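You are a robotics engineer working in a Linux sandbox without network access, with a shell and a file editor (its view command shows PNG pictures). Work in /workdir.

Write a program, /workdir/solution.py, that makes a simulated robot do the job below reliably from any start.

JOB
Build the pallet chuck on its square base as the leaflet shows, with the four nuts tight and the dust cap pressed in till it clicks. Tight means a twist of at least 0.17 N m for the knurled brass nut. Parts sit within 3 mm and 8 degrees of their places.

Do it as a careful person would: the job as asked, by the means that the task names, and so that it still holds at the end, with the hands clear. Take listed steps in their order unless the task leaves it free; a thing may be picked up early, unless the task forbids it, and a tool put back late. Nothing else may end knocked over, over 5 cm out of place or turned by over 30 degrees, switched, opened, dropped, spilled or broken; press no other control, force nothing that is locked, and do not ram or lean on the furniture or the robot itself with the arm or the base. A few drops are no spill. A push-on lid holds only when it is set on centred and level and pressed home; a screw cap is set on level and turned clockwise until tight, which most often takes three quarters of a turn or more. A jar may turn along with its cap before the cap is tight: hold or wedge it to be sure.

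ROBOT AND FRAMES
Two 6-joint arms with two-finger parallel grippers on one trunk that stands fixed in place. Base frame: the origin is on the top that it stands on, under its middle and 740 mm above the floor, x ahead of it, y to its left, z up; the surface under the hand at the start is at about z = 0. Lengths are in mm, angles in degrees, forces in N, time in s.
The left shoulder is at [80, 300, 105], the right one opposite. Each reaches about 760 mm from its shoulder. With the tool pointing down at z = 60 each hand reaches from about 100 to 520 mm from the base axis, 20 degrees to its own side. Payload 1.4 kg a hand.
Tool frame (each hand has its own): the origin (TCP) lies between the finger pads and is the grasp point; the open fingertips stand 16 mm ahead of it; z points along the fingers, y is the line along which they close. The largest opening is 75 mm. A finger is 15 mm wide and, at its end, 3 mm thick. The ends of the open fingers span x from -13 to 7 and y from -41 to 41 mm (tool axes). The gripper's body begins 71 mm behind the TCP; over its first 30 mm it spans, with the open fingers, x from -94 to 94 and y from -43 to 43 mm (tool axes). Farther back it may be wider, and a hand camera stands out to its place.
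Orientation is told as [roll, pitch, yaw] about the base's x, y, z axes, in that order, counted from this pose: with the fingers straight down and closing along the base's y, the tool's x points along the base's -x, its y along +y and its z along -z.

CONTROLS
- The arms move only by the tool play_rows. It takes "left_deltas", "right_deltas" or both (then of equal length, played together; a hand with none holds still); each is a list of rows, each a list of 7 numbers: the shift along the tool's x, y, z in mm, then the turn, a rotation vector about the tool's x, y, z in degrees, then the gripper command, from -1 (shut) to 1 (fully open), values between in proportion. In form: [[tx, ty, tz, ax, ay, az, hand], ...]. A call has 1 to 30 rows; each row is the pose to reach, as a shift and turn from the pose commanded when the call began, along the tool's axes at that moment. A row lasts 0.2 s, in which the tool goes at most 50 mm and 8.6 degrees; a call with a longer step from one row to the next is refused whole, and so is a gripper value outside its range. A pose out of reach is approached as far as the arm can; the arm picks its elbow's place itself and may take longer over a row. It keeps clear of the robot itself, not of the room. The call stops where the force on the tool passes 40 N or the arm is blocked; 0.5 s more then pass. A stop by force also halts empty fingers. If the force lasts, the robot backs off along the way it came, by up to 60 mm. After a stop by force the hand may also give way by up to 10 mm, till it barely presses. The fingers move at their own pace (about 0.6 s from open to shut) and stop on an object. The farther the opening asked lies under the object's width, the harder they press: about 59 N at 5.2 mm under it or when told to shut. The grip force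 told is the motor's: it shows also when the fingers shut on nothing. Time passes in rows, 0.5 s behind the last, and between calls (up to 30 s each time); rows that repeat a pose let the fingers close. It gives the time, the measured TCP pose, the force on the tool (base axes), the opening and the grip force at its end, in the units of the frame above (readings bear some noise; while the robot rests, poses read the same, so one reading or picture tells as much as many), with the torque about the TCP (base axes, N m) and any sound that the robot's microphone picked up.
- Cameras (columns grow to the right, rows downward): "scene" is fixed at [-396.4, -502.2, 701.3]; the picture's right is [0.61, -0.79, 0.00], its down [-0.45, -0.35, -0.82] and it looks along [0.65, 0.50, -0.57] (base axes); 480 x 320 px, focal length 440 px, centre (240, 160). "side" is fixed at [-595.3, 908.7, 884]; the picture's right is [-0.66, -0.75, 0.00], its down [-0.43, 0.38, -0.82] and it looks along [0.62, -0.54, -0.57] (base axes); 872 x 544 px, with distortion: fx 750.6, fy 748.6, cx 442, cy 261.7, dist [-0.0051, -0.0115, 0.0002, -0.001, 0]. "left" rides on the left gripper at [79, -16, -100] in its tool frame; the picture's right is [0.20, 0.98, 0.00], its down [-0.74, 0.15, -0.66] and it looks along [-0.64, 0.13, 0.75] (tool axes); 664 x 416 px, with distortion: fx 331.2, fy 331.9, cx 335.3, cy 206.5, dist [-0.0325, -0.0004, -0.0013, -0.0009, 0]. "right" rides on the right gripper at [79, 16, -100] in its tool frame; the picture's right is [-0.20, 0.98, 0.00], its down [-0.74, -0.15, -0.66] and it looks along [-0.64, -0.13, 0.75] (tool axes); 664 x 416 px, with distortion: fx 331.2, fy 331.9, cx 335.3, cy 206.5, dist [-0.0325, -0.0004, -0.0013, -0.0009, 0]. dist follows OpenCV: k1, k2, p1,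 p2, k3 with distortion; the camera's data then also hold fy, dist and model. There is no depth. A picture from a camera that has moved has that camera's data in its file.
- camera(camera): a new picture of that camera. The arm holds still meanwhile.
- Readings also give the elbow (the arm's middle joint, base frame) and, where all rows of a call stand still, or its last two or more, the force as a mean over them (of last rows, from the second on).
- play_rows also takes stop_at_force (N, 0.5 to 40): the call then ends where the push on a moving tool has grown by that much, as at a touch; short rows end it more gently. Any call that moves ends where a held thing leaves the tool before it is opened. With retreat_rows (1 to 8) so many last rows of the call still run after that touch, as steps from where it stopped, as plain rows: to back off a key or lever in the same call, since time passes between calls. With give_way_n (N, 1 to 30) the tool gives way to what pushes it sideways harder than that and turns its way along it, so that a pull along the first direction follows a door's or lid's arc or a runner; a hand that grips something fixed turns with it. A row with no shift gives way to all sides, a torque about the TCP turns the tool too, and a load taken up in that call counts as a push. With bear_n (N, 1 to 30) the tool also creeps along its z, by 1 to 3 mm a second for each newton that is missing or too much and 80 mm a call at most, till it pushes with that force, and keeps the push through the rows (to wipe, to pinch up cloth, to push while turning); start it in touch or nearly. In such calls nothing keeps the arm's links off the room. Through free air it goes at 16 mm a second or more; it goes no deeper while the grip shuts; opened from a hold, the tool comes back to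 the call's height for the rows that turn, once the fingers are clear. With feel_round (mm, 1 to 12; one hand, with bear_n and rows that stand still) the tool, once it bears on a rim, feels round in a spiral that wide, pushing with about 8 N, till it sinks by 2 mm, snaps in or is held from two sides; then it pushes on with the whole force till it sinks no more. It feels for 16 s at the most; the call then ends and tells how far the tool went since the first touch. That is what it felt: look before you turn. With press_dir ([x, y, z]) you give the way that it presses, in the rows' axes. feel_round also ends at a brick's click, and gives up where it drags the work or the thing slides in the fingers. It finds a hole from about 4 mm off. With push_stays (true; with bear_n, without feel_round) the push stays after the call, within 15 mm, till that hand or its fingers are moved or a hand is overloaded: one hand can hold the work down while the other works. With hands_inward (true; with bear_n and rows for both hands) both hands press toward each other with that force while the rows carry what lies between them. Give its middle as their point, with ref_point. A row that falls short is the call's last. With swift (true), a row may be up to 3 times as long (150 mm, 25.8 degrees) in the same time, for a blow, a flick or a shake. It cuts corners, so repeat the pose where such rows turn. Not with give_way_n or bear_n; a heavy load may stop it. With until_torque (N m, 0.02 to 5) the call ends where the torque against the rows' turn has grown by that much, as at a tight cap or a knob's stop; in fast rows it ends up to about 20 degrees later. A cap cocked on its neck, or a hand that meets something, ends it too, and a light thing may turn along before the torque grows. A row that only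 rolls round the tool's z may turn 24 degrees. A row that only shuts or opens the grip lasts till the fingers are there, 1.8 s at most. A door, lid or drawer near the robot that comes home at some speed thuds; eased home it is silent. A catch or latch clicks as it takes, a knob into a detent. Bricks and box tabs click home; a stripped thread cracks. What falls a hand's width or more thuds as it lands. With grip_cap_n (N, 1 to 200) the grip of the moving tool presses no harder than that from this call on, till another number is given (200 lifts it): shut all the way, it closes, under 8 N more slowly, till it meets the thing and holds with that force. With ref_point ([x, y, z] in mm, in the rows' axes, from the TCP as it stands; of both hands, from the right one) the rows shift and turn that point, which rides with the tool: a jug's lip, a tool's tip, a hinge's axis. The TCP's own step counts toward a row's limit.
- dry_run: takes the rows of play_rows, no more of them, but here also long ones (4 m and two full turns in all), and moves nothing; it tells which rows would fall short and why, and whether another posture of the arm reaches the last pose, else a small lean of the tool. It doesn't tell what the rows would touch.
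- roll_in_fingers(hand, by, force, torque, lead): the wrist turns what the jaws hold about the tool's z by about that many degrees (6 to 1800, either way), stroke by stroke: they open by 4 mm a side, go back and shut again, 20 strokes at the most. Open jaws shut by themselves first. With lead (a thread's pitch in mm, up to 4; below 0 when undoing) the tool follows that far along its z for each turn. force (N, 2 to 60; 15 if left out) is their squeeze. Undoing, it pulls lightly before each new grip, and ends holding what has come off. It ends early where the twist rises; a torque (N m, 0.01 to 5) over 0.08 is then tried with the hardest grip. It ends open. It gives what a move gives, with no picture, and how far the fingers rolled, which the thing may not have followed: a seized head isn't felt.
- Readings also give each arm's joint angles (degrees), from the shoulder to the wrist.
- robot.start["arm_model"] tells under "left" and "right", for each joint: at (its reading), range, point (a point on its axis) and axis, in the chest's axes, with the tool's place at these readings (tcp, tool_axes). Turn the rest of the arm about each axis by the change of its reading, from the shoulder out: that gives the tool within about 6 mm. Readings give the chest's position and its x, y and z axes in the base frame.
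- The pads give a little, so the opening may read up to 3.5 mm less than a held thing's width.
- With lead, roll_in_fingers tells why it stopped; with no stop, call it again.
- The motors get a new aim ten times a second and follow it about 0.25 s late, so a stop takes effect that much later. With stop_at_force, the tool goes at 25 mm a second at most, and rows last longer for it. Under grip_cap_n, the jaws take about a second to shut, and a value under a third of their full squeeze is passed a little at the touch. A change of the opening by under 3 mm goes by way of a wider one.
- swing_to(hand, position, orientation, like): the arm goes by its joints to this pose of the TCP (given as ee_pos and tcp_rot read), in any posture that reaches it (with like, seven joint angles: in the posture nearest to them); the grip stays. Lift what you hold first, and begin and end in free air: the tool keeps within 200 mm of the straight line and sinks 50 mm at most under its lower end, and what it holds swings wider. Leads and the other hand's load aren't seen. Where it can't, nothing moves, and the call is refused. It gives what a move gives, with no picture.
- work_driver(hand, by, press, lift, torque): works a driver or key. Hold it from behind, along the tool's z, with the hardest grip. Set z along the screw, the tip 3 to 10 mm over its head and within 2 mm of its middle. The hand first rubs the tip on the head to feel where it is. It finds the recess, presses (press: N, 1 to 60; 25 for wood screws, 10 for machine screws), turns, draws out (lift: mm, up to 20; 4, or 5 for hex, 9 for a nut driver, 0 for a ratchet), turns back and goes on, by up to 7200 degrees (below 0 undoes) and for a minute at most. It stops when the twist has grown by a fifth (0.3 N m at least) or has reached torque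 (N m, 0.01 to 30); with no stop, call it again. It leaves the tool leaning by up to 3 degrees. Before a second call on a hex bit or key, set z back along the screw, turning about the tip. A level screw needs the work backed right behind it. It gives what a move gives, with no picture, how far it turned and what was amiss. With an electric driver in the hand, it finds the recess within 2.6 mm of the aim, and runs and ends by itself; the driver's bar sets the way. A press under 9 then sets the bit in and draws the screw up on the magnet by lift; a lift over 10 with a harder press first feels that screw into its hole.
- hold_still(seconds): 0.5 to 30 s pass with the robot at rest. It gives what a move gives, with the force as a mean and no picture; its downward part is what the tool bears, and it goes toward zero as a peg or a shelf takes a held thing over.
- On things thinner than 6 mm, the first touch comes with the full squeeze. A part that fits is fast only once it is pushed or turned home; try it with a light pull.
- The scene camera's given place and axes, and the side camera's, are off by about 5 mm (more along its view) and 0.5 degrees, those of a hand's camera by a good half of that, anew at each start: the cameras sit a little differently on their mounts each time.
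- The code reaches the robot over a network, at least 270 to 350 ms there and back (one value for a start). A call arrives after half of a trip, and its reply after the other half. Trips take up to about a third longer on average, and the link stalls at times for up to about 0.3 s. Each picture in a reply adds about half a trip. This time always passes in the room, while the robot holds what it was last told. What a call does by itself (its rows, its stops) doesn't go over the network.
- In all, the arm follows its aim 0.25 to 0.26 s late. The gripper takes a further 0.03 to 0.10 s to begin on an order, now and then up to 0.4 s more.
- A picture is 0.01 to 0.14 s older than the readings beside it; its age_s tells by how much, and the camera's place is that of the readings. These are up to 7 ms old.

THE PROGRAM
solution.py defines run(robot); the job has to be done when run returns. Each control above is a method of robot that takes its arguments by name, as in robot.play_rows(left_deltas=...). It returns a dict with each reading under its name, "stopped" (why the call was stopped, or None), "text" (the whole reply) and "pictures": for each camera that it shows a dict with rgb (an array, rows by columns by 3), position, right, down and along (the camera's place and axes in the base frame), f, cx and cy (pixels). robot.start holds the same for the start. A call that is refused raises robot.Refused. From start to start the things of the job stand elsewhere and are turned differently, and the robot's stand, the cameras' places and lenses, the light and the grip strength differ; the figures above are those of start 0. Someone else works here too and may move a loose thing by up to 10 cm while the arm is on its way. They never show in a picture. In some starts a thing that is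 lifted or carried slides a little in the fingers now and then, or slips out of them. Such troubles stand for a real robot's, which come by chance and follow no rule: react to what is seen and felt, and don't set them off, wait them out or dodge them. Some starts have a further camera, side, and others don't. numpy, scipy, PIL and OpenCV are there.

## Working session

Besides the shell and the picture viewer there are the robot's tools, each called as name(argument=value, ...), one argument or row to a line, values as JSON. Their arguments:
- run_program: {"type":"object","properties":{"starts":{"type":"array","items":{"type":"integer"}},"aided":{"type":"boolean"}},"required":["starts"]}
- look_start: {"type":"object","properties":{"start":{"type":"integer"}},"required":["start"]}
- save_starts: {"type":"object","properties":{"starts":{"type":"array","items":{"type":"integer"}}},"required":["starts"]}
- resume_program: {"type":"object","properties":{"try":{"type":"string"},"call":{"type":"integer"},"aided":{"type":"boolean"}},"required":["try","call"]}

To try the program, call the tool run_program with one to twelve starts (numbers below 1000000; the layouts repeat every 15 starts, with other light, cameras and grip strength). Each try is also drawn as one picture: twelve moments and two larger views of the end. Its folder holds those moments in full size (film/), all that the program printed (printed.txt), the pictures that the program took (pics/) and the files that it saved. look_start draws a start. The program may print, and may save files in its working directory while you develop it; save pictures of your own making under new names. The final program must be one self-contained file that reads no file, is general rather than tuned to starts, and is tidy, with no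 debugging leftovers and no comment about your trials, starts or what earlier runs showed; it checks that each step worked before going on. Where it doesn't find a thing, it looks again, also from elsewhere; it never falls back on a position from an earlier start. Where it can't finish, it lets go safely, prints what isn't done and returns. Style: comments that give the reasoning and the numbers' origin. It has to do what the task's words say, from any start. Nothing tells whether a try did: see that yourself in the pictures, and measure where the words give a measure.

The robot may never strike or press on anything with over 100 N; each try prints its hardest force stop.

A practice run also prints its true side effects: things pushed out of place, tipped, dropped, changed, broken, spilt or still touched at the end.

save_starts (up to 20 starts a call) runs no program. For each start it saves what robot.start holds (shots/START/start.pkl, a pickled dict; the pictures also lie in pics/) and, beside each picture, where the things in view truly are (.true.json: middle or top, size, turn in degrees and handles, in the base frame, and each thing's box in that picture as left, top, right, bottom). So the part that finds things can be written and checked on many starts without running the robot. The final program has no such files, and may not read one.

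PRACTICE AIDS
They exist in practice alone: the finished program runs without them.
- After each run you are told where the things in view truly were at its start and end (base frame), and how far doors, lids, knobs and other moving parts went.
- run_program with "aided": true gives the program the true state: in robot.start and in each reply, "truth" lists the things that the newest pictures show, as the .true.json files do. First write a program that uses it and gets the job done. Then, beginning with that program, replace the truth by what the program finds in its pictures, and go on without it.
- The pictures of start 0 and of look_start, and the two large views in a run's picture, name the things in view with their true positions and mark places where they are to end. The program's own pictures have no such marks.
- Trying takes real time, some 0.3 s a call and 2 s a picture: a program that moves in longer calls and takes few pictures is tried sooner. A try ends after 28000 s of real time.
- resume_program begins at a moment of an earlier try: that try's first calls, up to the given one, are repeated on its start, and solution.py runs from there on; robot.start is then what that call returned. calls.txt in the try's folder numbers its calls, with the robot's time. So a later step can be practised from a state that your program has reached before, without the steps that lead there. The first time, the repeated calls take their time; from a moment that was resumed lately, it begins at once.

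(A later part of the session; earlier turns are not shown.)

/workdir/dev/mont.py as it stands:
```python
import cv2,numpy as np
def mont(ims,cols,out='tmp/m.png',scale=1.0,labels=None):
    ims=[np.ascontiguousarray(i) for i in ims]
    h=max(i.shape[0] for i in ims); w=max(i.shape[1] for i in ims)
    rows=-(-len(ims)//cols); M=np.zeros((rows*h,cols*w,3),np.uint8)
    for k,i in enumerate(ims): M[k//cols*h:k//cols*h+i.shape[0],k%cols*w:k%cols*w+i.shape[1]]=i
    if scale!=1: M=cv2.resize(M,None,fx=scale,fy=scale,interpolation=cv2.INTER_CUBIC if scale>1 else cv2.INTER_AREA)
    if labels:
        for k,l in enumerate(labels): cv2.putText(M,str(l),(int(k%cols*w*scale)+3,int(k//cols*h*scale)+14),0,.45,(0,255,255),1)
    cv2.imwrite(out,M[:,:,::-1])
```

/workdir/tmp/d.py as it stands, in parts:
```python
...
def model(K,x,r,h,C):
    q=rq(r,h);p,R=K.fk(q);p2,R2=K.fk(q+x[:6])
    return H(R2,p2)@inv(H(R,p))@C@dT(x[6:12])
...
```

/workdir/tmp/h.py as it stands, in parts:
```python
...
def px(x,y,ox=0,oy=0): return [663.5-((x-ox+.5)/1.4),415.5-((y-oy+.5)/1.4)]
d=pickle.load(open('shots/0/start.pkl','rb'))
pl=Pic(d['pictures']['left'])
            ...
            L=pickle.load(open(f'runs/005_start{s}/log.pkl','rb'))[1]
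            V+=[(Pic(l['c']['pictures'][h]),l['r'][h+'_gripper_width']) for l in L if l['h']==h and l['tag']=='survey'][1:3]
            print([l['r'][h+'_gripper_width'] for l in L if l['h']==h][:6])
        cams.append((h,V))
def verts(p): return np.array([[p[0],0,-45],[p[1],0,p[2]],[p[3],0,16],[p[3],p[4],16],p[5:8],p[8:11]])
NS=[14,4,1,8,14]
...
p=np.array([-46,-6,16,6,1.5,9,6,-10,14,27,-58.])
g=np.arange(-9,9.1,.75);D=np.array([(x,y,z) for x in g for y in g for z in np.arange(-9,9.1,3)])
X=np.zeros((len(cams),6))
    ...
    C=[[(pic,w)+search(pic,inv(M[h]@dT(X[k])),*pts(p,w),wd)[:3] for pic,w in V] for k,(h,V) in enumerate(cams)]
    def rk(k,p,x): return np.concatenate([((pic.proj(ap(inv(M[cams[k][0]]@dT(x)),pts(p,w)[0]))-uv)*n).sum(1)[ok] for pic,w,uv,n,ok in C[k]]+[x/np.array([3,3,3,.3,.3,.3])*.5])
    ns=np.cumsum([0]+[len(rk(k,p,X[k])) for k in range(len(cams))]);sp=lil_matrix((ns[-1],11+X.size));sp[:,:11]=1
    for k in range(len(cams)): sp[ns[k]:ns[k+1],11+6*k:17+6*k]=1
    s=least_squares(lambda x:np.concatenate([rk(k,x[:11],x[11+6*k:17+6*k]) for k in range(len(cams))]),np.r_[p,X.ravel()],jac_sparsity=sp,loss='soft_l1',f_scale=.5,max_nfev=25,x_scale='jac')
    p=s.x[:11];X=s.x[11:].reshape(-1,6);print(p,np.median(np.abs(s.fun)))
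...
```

View /workdir/tmp/m.png

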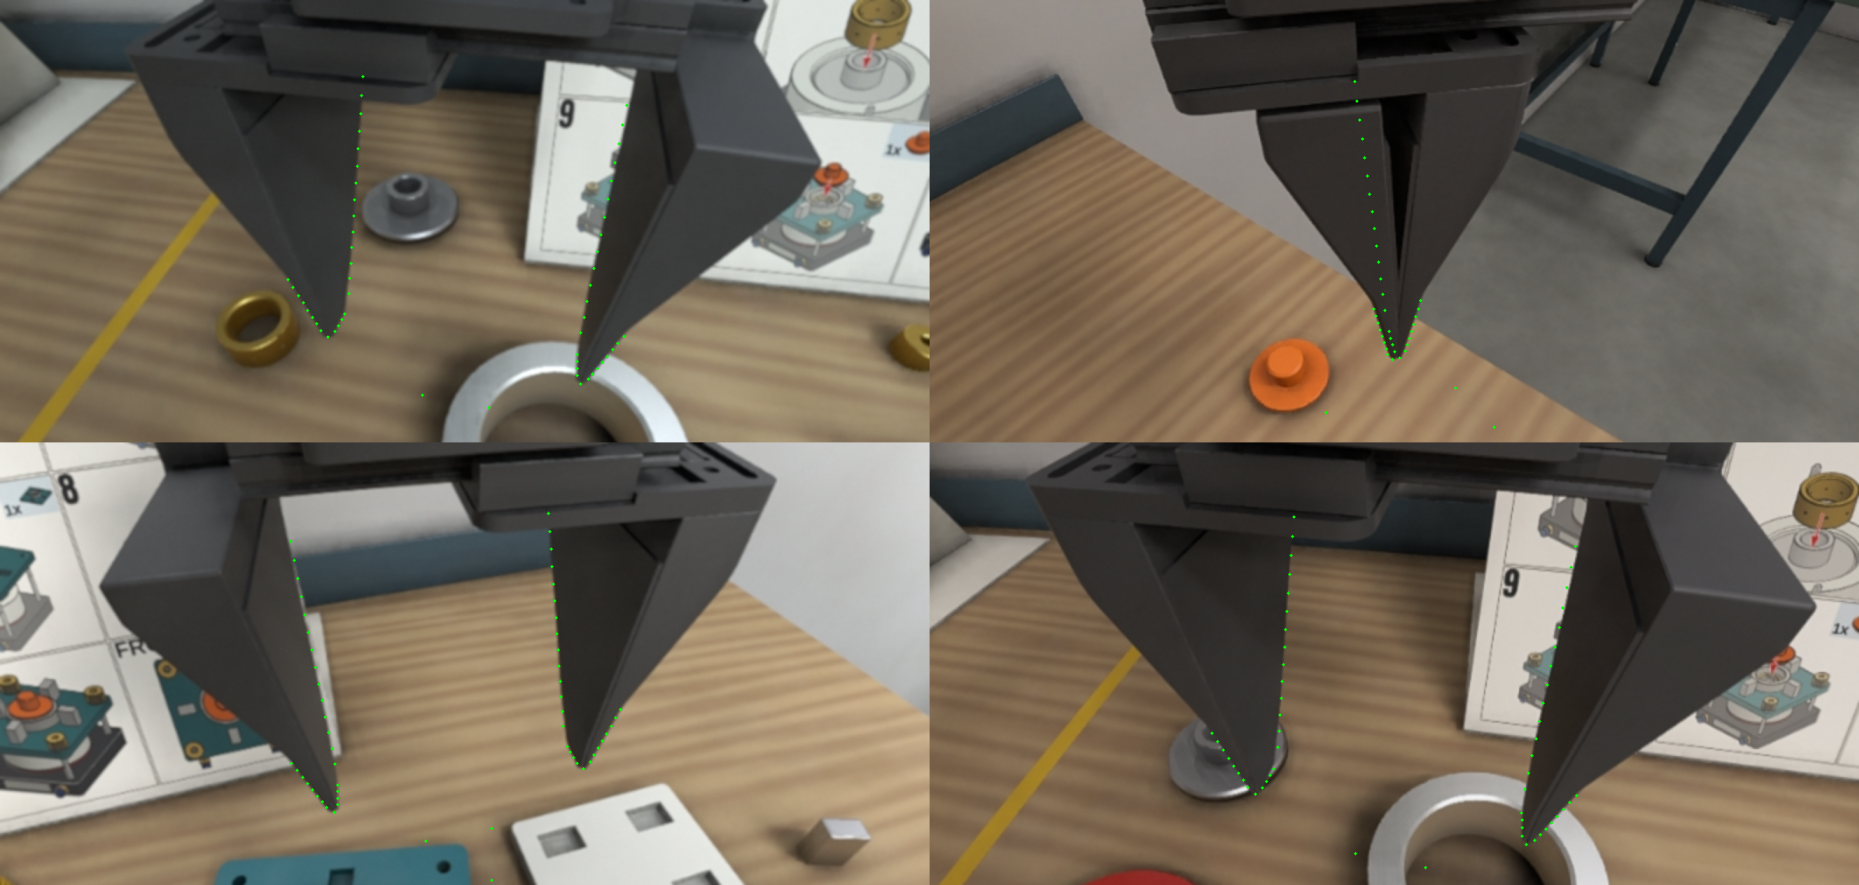

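```bash
cd /workdir; python3 - <<'E'
s=open('tmp/h.py').read()
a=s.index("d=pickle.load(open('shots/0");b=s.index("cams=[]")
s=s[:a]+s[b:]
s=s.replace("l['tag']=='survey'][1:3]","l['tag'] in('fing','survey')][:5]").replace("            print([l['r'][h+'_gripper_width'] for l in L if l['h']==h][:6])\n","")
a=s.index("def verts");b=s.index("g=np.arange(-9")
s=s[:a]+'''def verts(p): return np.array([[p[0],p[1],-38],p[2:5],[p[5],p[3],p[4]],[p[5],p[6],p[4]],p[7:10],[p[10],p[11],-55]])
NS=[14,4,1,8,14]
def pts(p,w):
    v=verts(p);P=[];T=[];S=[]
    for sg in(1,-1):
        u=(v+[0,w/2*(1+p[12]/100),0])*[1,sg,1]
        for k,n in enumerate(NS):
            if k<2 and w<45: continue
            t=(np.arange(n)+1)/(n+1);P.append(u[k]+t[:,None]*(u[k+1]-u[k]));T.append(np.tile((u[k+1]-u[k])/np.linalg.norm(u[k+1]-u[k])*sg,(n,1)))
    return np.vstack(P),np.vstack(T)
p=np.array([-43,1.5,-6,0,16,6.5,2,9,6.4,-14,13,24,0.]);p0=p.copy()
'''+s[b:]
s=s.replace("11+","13+").replace("17+","19+").replace(":11]",":13]").replace("[11:]","[13:]").replace("/np.array([3,3,3,.3,.3,.3])*.5])","/np.array([2,2,3,.3,.3,.3])*.3,(p-p0)*.01])").replace("max_nfev=25","max_nfev=60")
open('tmp/h.py','w').write(s)
E
time python3 tmp/h.py
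```

```text
[-44.51   1.16  -3.44  -0.87   9.6    9.15   1.8    9.72   6.22 -17.19  10.08  21.65  -1.24] 0.2143696421918741
[-48.66   1.36  -4.74  -0.87  12.55   8.14   1.75   8.57   6.25 -14.29   8.86  22.97  -0.03] 0.177481469733029
[-48.79   1.42  -4.92  -0.86  12.54   8.08   1.76   8.57   6.23 -14.34   8.75  22.99   0.04] 0.18393701278692254
[-48.82   1.44  -4.95  -0.87  12.47   8.09   1.75   8.55   6.24 -14.36   8.74  22.98   0.06] 0.17830921100212238
[-49.38   1.4   -5.18  -0.88  12.93   7.79   1.77   8.29   6.26 -14.     8.51  23.13   0.44] 0.19792566474675158
[-49.42   1.42  -5.24  -0.87  12.92   7.82   1.77   8.31   6.26 -14.03   8.46  23.16   0.42] 0.1932014956335957
[-49.66   1.39  -5.41  -0.91  13.08   7.81   1.89   8.31   6.39 -14.07   8.55  23.17   0.37] 0.18766690278973935
[-49.64   1.39  -5.42  -0.92  13.04   7.81   1.89   8.29   6.38 -14.07   8.59  23.14   0.38] 0.17048436050813265
[ 0.9   0.22 -0.18  0.09 -0.37  0.06] [-1.01 -0.01  0.54  0.05  0.37 -0.11] [1.75 1.69 3.43 0.16 0.41 0.2 ]
[[-1.09  0.47 -3.29  0.11 -0.33 -0.08]
 [ 0.15 -0.22  0.6   0.18  0.21 -0.14]
 [-0.56 -0.29  2.16  0.21 -0.53 -0.15]
 [ 0.73 -0.43  3.6  -0.02  0.37 -0.29]
 [ 0.64 -1.02 -0.67  0.35 -0.32  0.28]
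 [-1.25  2.89  1.94  0.48  0.09 -0.01]
 [ 0.55 -0.07  1.46  0.25 -0.53  0.32]
 [-0.83 -3.07 -5.57  0.05  0.17 -0.04]]
real	1m29.791s
user	1m28.661s
sys	0m0.806s
```

View /workdir/tmp/m.png

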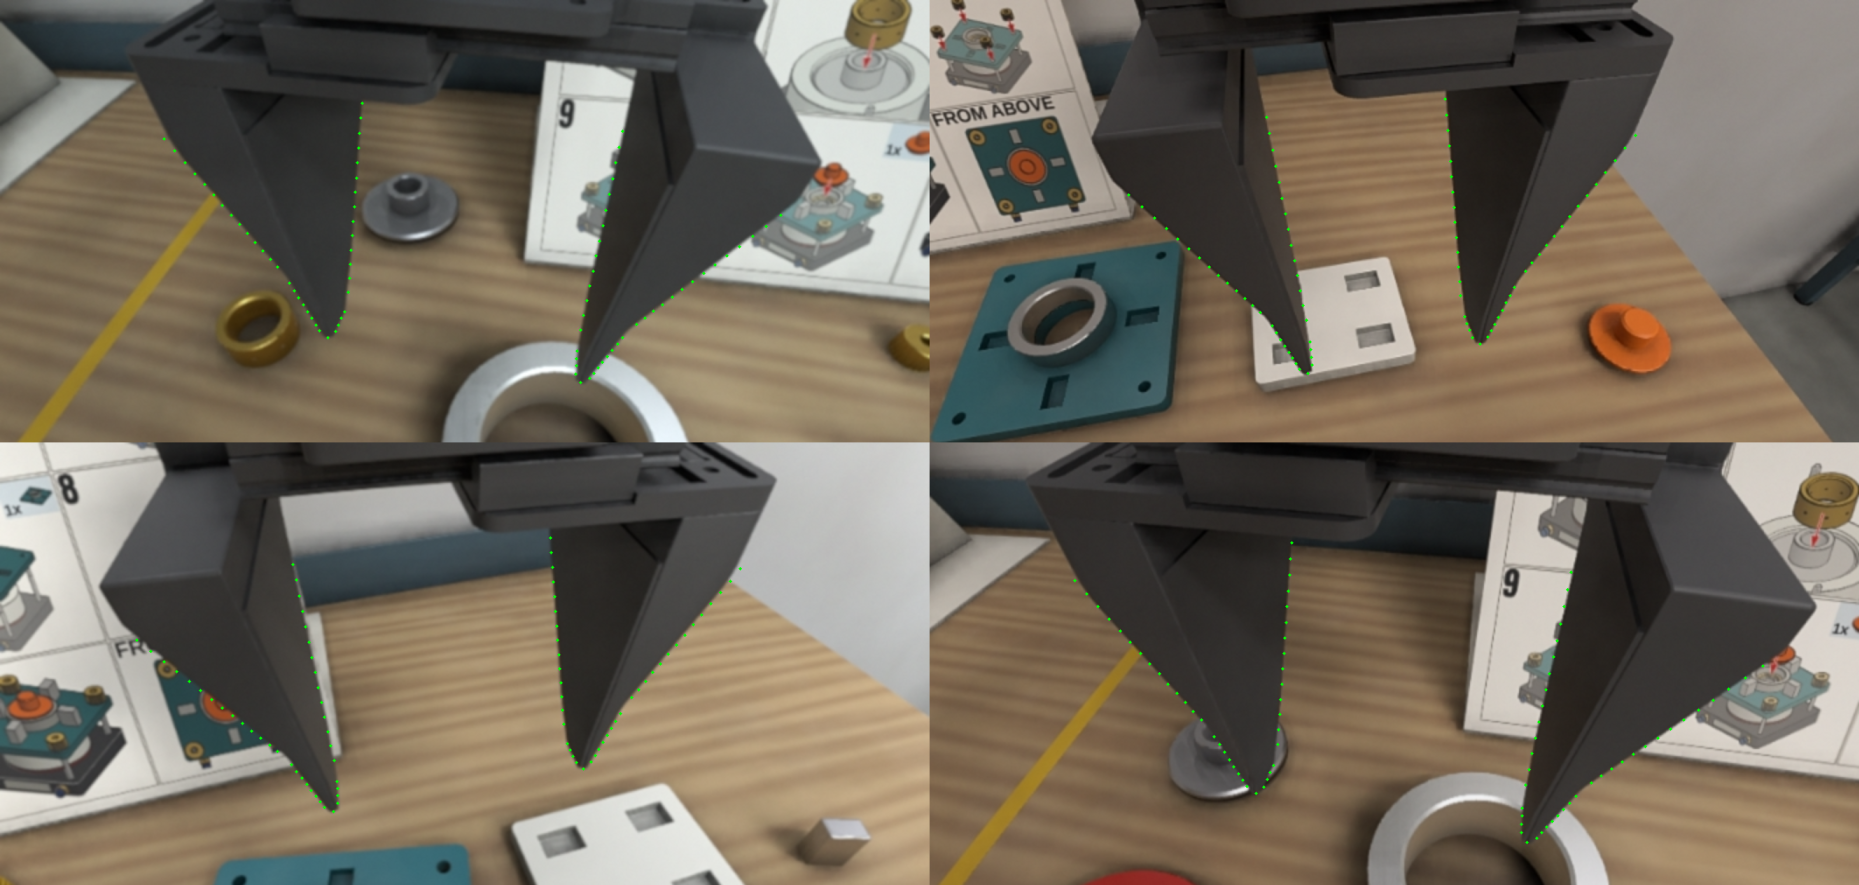

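```bash
cd /workdir
cat > tmp/i.py <<'E'
import sys,pickle; sys.path.insert(0,'dev')
from mont import *; from vis import *
np.set_printoptions(suppress=True,precision=2,linewidth=200)
ims=[]
for s in (1,3,4,14):
    st,L,S=pickle.load(open(f'runs/005_start{s}/log.pkl','rb'))
    for h in('left','right'):
        W=[];Hs=np.zeros((400,400,3));N=np.zeros((400,400))
        for l in L:
            if l['h']!=h or l['tag']!='survey': continue
            rgb=l['c']['pictures'][h]['rgb'];lg=np.log(cv2.GaussianBlur(rgb.astype(np.float32),(0,0),.8)+8)
            a=lg[...,0]-lg[...,1];b=lg[...,1]-lg[...,2];c=np.array([.18,.27])
            for r in(.2,.15,.1,.06,.06):
                m=np.hypot(a-c[0],b-c[1])<r;c=np.array([np.median(a[m]),np.median(b[m])])
            W.append([*c,np.median(rgb[...,1][m])])
            i=np.clip((a-c[0])*150+200,0,399).astype(int);j=np.clip(300-(b-c[1])*150,0,399).astype(int)
            np.add.at(Hs,(j,i),rgb);np.add.at(N,(j,i),1)
        W=np.array(W);print(s,h,W.mean(0),W.std(0),W[:,2])
        im=np.where(N[...,None]>8,Hs/np.maximum(N,1)[...,None],(200,200,255)).astype(np.uint8);im[::30,::3]=0;im[::3,20::30]=0;ims.append(im)
mont(ims,4,scale=1.2)
E
time python3 tmp/i.py
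```

```text
1 left [  0.12   0.22 123.5 ] [0.01 0.01 6.63] [113. 126. 115. 125. 120. 131. 125. 133.]
1 right [  0.2    0.26 117.38] [0.   0.01 7.98] [127. 121. 126. 122. 120. 111. 107. 105.]
3 left [  0.18   0.23 126.  ] [ 0.01  0.01 11.51] [115. 125. 110. 116. 128. 137. 130. 147.]
3 right [  0.1    0.18 113.12] [0.01 0.01 8.3 ] [120. 116. 125. 120. 106. 114. 100. 104.]
4 left [  0.17   0.2  130.75] [0.01 0.01 7.1 ] [127. 130. 131. 118. 139. 130. 128. 143.]
4 right [  0.13   0.18 141.  ] [ 0.01  0.01 11.37] [160. 141. 149. 150. 139. 139. 123. 127.]
14 left [  0.15   0.17 143.38] [0.01 0.01 7.3 ] [154. 142. 129. 149. 136. 145. 147. 145.]
14 right [  0.14   0.22 141.5 ] [ 0.    0.01 12.43] [159. 147. 147. 143. 135. 149. 114. 138.]
real	0m5.286s
user	0m5.308s
sys	0m0.126s
```

View /workdir/tmp/m.png

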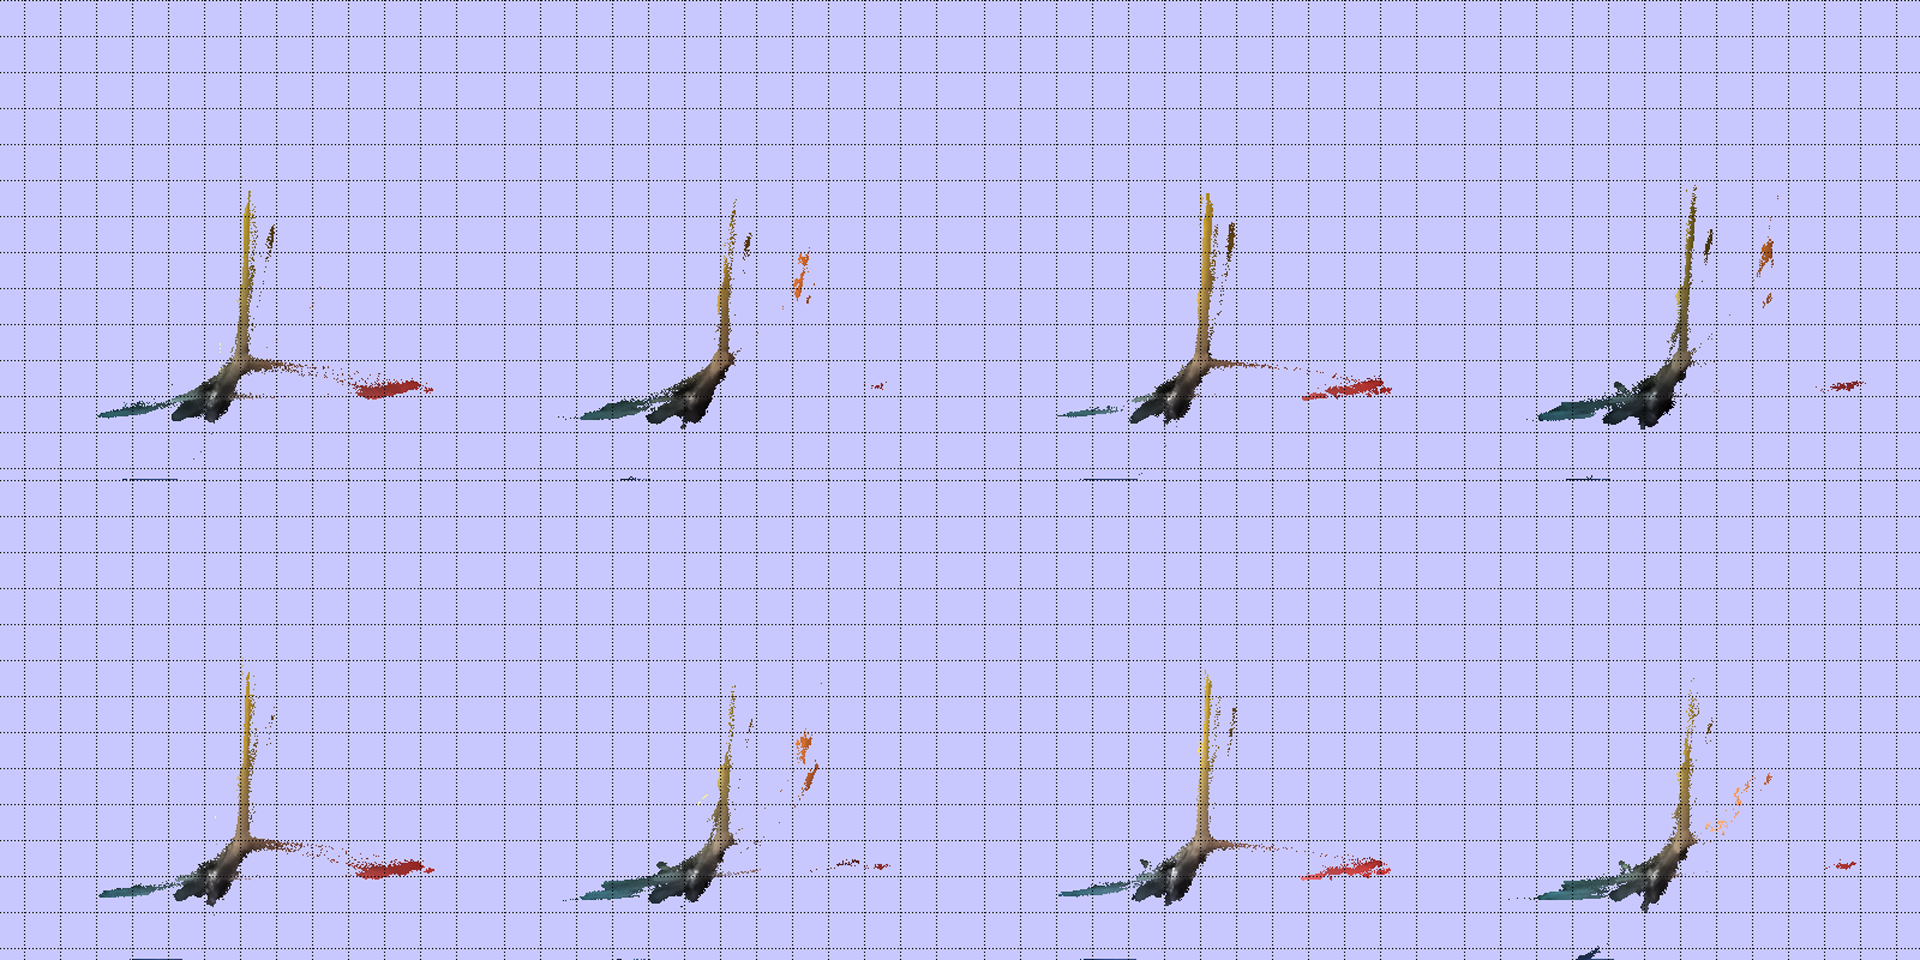

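```bash
cd /workdir; mkdir -p src; cat > src/a_geom.py <<'E'
"""Builds the pallet chuck on its base in the leaflet's order: seal, six springs, barrel,
piston, ball cage, cover, four nuts, four key blocks, dust cap.

The arms' readings are off by centimetres and degrees, while the fits have under a
millimetre of play. So everything rests on the hand cameras: the edges of a solid model of
each part are fitted to the pictures. Those fits calibrate the arms, find the parts, tell
how a part lies in the fingers, steer it to its seat and check that it got there.

Lengths are in mm, angles in degrees, forces in N. A pose is a 4 x 4 matrix.
"""
import cmath
import math
from collections import namedtuple

import cv2
import numpy as np
from scipy.spatial.transform import Rotation

# ------------------------------------------------------------------------------ geometry

UP = np.array([0., 0., 1.])
DOWN = np.diag([-1., 1., -1., 1.])  # the tool at roll = pitch = yaw = 0
norm = np.linalg.norm


def shift(x=0., y=0., z=0.):
    pose = np.eye(4)
    pose[:3, 3] = x, y, z
    return pose


def turn(x=0., y=0., z=0.):
    """The turn by a rotation vector."""
    pose = np.eye(4)
    pose[:3, :3] = cv2.Rodrigues(np.radians([float(x), y, z]))[0]
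    return pose


def step(six):
    """The pose for three numbers of shift and three of rotation vector."""
    pose = turn(*six[3:6])
    pose[:3, 3] = six[:3]
    return pose


def inv(pose):
    back = np.eye(4)
    back[:3, :3] = pose[:3, :3].T
    back[:3, 3] = -back[:3, :3] @ pose[:3, 3]
    return back


def between(start, end):
    """The six numbers for which start @ step(six) is end."""
    pose = inv(start) @ end
    return np.r_[pose[:3, 3], Rotation.from_matrix(pose[:3, :3]).as_rotvec(degrees=True)]


def apply(pose, points):
    return np.asarray(points, float) @ pose[:3, :3].T + pose[:3, 3]


def about(point, rotation):
    """A rotation in the base's axes, made about a point."""
    return shift(*point) @ rotation @ shift(*-np.asarray(point))


def unit(vectors):
    return vectors / np.maximum(norm(vectors, axis=-1, keepdims=True), 1e-9)


def wrap(angle, period=360.):
    return (angle + period / 2) % period - period / 2


def bearing(vector):
    return math.degrees(math.atan2(vector[1], vector[0]))


def yaw_of(pose):
    return bearing(pose[:, 0])


def tilt_of(pose):
    return math.degrees(math.acos(np.clip(pose[2, 2], -1, 1)))


def upright(pose, z):
    """The same place and heading, standing level at the height z."""
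    return shift(*pose[:2, 3], z) @ turn(z=yaw_of(pose))


class Trouble(Exception):
    """A step did not go as planned; whoever catches this looks again and retries."""


E
cat > src/d_arm.py <<'E'
# ---------------------------------------------------------------------------------- arms

class Linkage:
    """Closed-form kinematics of one arm, with the sizes from the robot's arm model.

    A posture q is (swing, shoulder, elbow, wrist pitch, wrist lean, roll). It is zero with
    the upper arm upright, the forearm ahead and the fingers down; the joints turn about
    z, y, y, y, x and z. Points in the arm's plane are complex: height + i * reach.
    """
    AXES = np.eye(3)[[2, 1, 1, 1, 0, 2]]
    ZERO = np.array([0., 0., 90., 90., 90., 0.])  # the joints' readings in that posture

    def __init__(self, model, chest):
        real = [i for i, axis in enumerate(model['axis']) if any(axis)]
        at, limits, points, axes = (np.array(model[key], float)[real]
                                    for key in ('at', 'range', 'point', 'axis'))
        moved, joints, signs = shift(*chest), [], []
        for point, axis, angle, own in zip(points, axes, self.ZERO - at, self.AXES):
            joints.append(apply(moved, point))
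            signs.append(np.sign(moved[:3, :3] @ axis @ own))
            moved = moved @ about(point, turn(*unit(axis) * angle))
        self.limits = np.sort((limits - self.ZERO[:, None]) * np.array(signs)[:, None]).T
        self.foot = joints[0] * [1, 1, 0]
        wrist = np.r_[joints[5][:2], joints[4][2]]  # where the last two axes cross
        self.hand = shift(*apply(moved, model['tcp']) - wrist) @ DOWN
        plane = [complex(p[2], p[0] - self.foot[0]) for p in (*joints[1:4], wrist)]
        self.links = np.diff(plane, prepend=0)

    def joints(self, q):
        """The shoulder, the elbow, the wrist's pitch joint and the wrist's centre."""
        plane = np.cumsum(self.links * np.exp(1j * np.radians(np.cumsum([0, *q[1:4]]))))
        swing = math.radians(q[0])
        return self.foot + np.array([plane.imag * math.cos(swing),
                                     plane.imag * math.sin(swing), plane.real]).T

    def forward(self, q):
        pose = turn(z=q[0]) @ turn(y=q[1] + q[2] + q[3]) @ turn(x=q[4]) @ turn(z=q[5])
        pose[:3, 3] = self.joints(q)[3]
        return pose @ self.hand

    def inverse(self, pose):
        """The elbow-up posture, whatever the joints' limits; None if it is too far."""
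        wrist = pose @ inv(self.hand)
        x, y, z = wrist[:3, 3] - self.foot
        swing = bearing((x, y))
        rest = turn(z=-swing) @ wrist
        pitch = math.atan2(rest[0, 2], rest[2, 2])
        mount, upper, fore, last = self.links
        span = complex(z, math.hypot(x, y)) - mount - last * cmath.exp(1j * pitch)
        cosine = (abs(span) ** 2 + abs(upper) ** 2 - abs(fore) ** 2) / (2 * abs(span * upper))
        if abs(cosine) >= 1:
            return None
        shoulder = cmath.phase(span / upper) - math.acos(cosine)
        forearm = cmath.phase((span - upper * cmath.exp(1j * shoulder)) / fore)
        return np.array([swing, *np.degrees([
            shoulder, forearm - shoulder, pitch - forearm,
            -math.asin(max(-1, min(1, rest[1, 2]))), math.atan2(rest[1, 0], rest[1, 1])])])

    def margin(self, q):
        """How far a posture is from the nearest joint limit."""
        return -90. if q is None else min((q - self.limits[0]).min(), (self.limits[1] - q).min())


E
cat > tmp/j.py <<'E'
import pickle,sys,time
exec(open('src/a_geom.py').read()+open('src/d_arm.py').read())
sys.path.insert(0,'dev'); from mont import mont
np.set_printoptions(suppress=True,precision=2,linewidth=200)
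st,L,S=pickle.load(open('runs/005_start3/log.pkl','rb'))
K={h:Linkage(st['arm_model'][h],st['chest position']) for h in('left','right')}
def rT(r,h):
    T=shift(*r[h+'_ee_pos']);T[:3,:3]=Rotation.from_euler('xyz',r[h+'_tcp_rot'],degrees=True).as_matrix();return T@DOWN
for l in L[4::15]:
    h=l['h'];T=rT(l['r'],h);q=K[h].inverse(T);print(h,q+K[h].ZERO,l['r'][h+'_joint angles'],between(T,K[h].forward(q)))
print(K['left'].limits,K['right'].limits,K['left'].links,K['left'].hand)
M={}
for h,s in(('left',1),('right',-1)):
    M[h]=shift(79,-16*s,-100);M[h][:3,:3]=np.array([[.203*s,.979,0],[-.738,.153*s,-.657],[-.643,.133*s,.754]]).T
x,y=np.meshgrid(np.arange(20,661,10),np.arange(-660,661,10));G=np.dstack([x,y,x*0+15]).reshape(-1,3)
want=((np.hypot(G[:,0]-60,abs(G[:,1])-300)<620)&(np.hypot(G[:,0]-60,abs(G[:,1])-300)>70)&(np.hypot(G[:,0],G[:,1])>70))
def cover(h,T):
    C=T@M[h];X=apply(inv(C),G);u=X[:,0]/X[:,2]*331+335;v=X[:,1]/X[:,2]*331+206;d=G-C[:3,3]
    f=K[h].foot[:2]-C[:2,3];t=np.clip((d[:,:2]@f)/(d[:,:2]**2).sum(1),0,1);blocked=norm(d[:,:2]*t[:,None]-f,axis=1)<55
    return (X[:,2]>0)&(u>25)&(u<640)&(v>25)&(v<390)&(abs(u-335)>(v-120)*.65)&(norm(d,axis=1)<430)&~blocked
cands=[]
for az in range(-80,81,10):
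  for r in(150,200,250,300,350):
    for roll in(-100,-60,0,60,100):
      for t in range(0,30,2):
        T=shift(60,300,170)@turn(z=az)@shift(r)@turn(y=-t)@turn(z=roll)@DOWN;q=K['left'].inverse(T)
        if K['left'].margin(q)>2: break
      else: continue
      if min(norm(apply(T,p)[:2]) for p in([79,0,-100],[-94,0,-80],[0,0,0]))<130 or norm(K['left'].joints(q)[3][:2])<170: continue
      c=cover('left',T).reshape(x.shape);cands.append(((az,r,roll),c.astype(int)+c[::-1]))
W=want.reshape(x.shape);val=lambda n:(np.array([0,1,1.5,1.6])[np.minimum(n,3)]*W).sum()
sel=[]
for it in range(45):
    if len(sel)==9: sel.pop(0)
    n=sum(c[1] for c in sel);sel.append(max(cands,key=lambda c:val(n+c[1])))
n=sum(c[1] for c in sel);print(sorted(c[0] for c in sel),[(n[W]>=k).mean() for k in(1,2,3)])
E
time python3 tmp/j.py
```

```text
left [ 49.86  -6.51 101.64  84.69  90.13  99.74] [-49.9, -6.5, 0.0, 101.6, 84.7, 90.1, 99.8] [-0.  0. -0. -0. -0. -0.]
left [-58.62  14.36  88.28  49.65  90.16   0.11] [58.6, 14.4, 0.0, 88.3, 49.7, 90.2, 0.1] [ 0.  0. -0.  0.  0. -0.]
right [ -49.96   -6.67  101.83   84.58   89.75 -100.14] [-49.9, -6.6, 0.0, 101.8, 84.6, 90.3, 100.1] [ 0.  0.  0. -0.  0. -0.]
right [49.59 17.44 81.94 75.02 90.1   0.01] [49.6, 17.4, 0.0, 82.0, 75.0, 89.9, 0.0] [-0.  0.  0. -0. -0.  0.]
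[[-173.  -88.  -88. -178.  -88. -118.]
 [ 148.  118.   85.   -2.   88.  118.]] [[-148.  -88.  -88. -178.  -88. -118.]
 [ 173.  118.   85.   -2.   88.  118.]] [105.   +20.j   264.03  -0.06j  59.98+245.08j -73.98  +0.02j] [[  -1.      0.      0.    -43.98]
 [   0.      1.      0.      0.06]
 [   0.      0.     -1.   -166.27]
 [   0.      0.      0.      1.  ]]
[(-70, 300, 0), (-20, 300, -100), (-20, 350, 100), (-10, 350, -100), (0, 350, 100), (20, 350, 0), (20, 350, 60), (40, 150, 0), (40, 250, 60)] [np.float64(0.9845866998135487), np.float64(0.814791796146675), np.float64(0.3374766935985084)]
real	0m1.132s
user	0m1.204s
sys	0m0.125s
```

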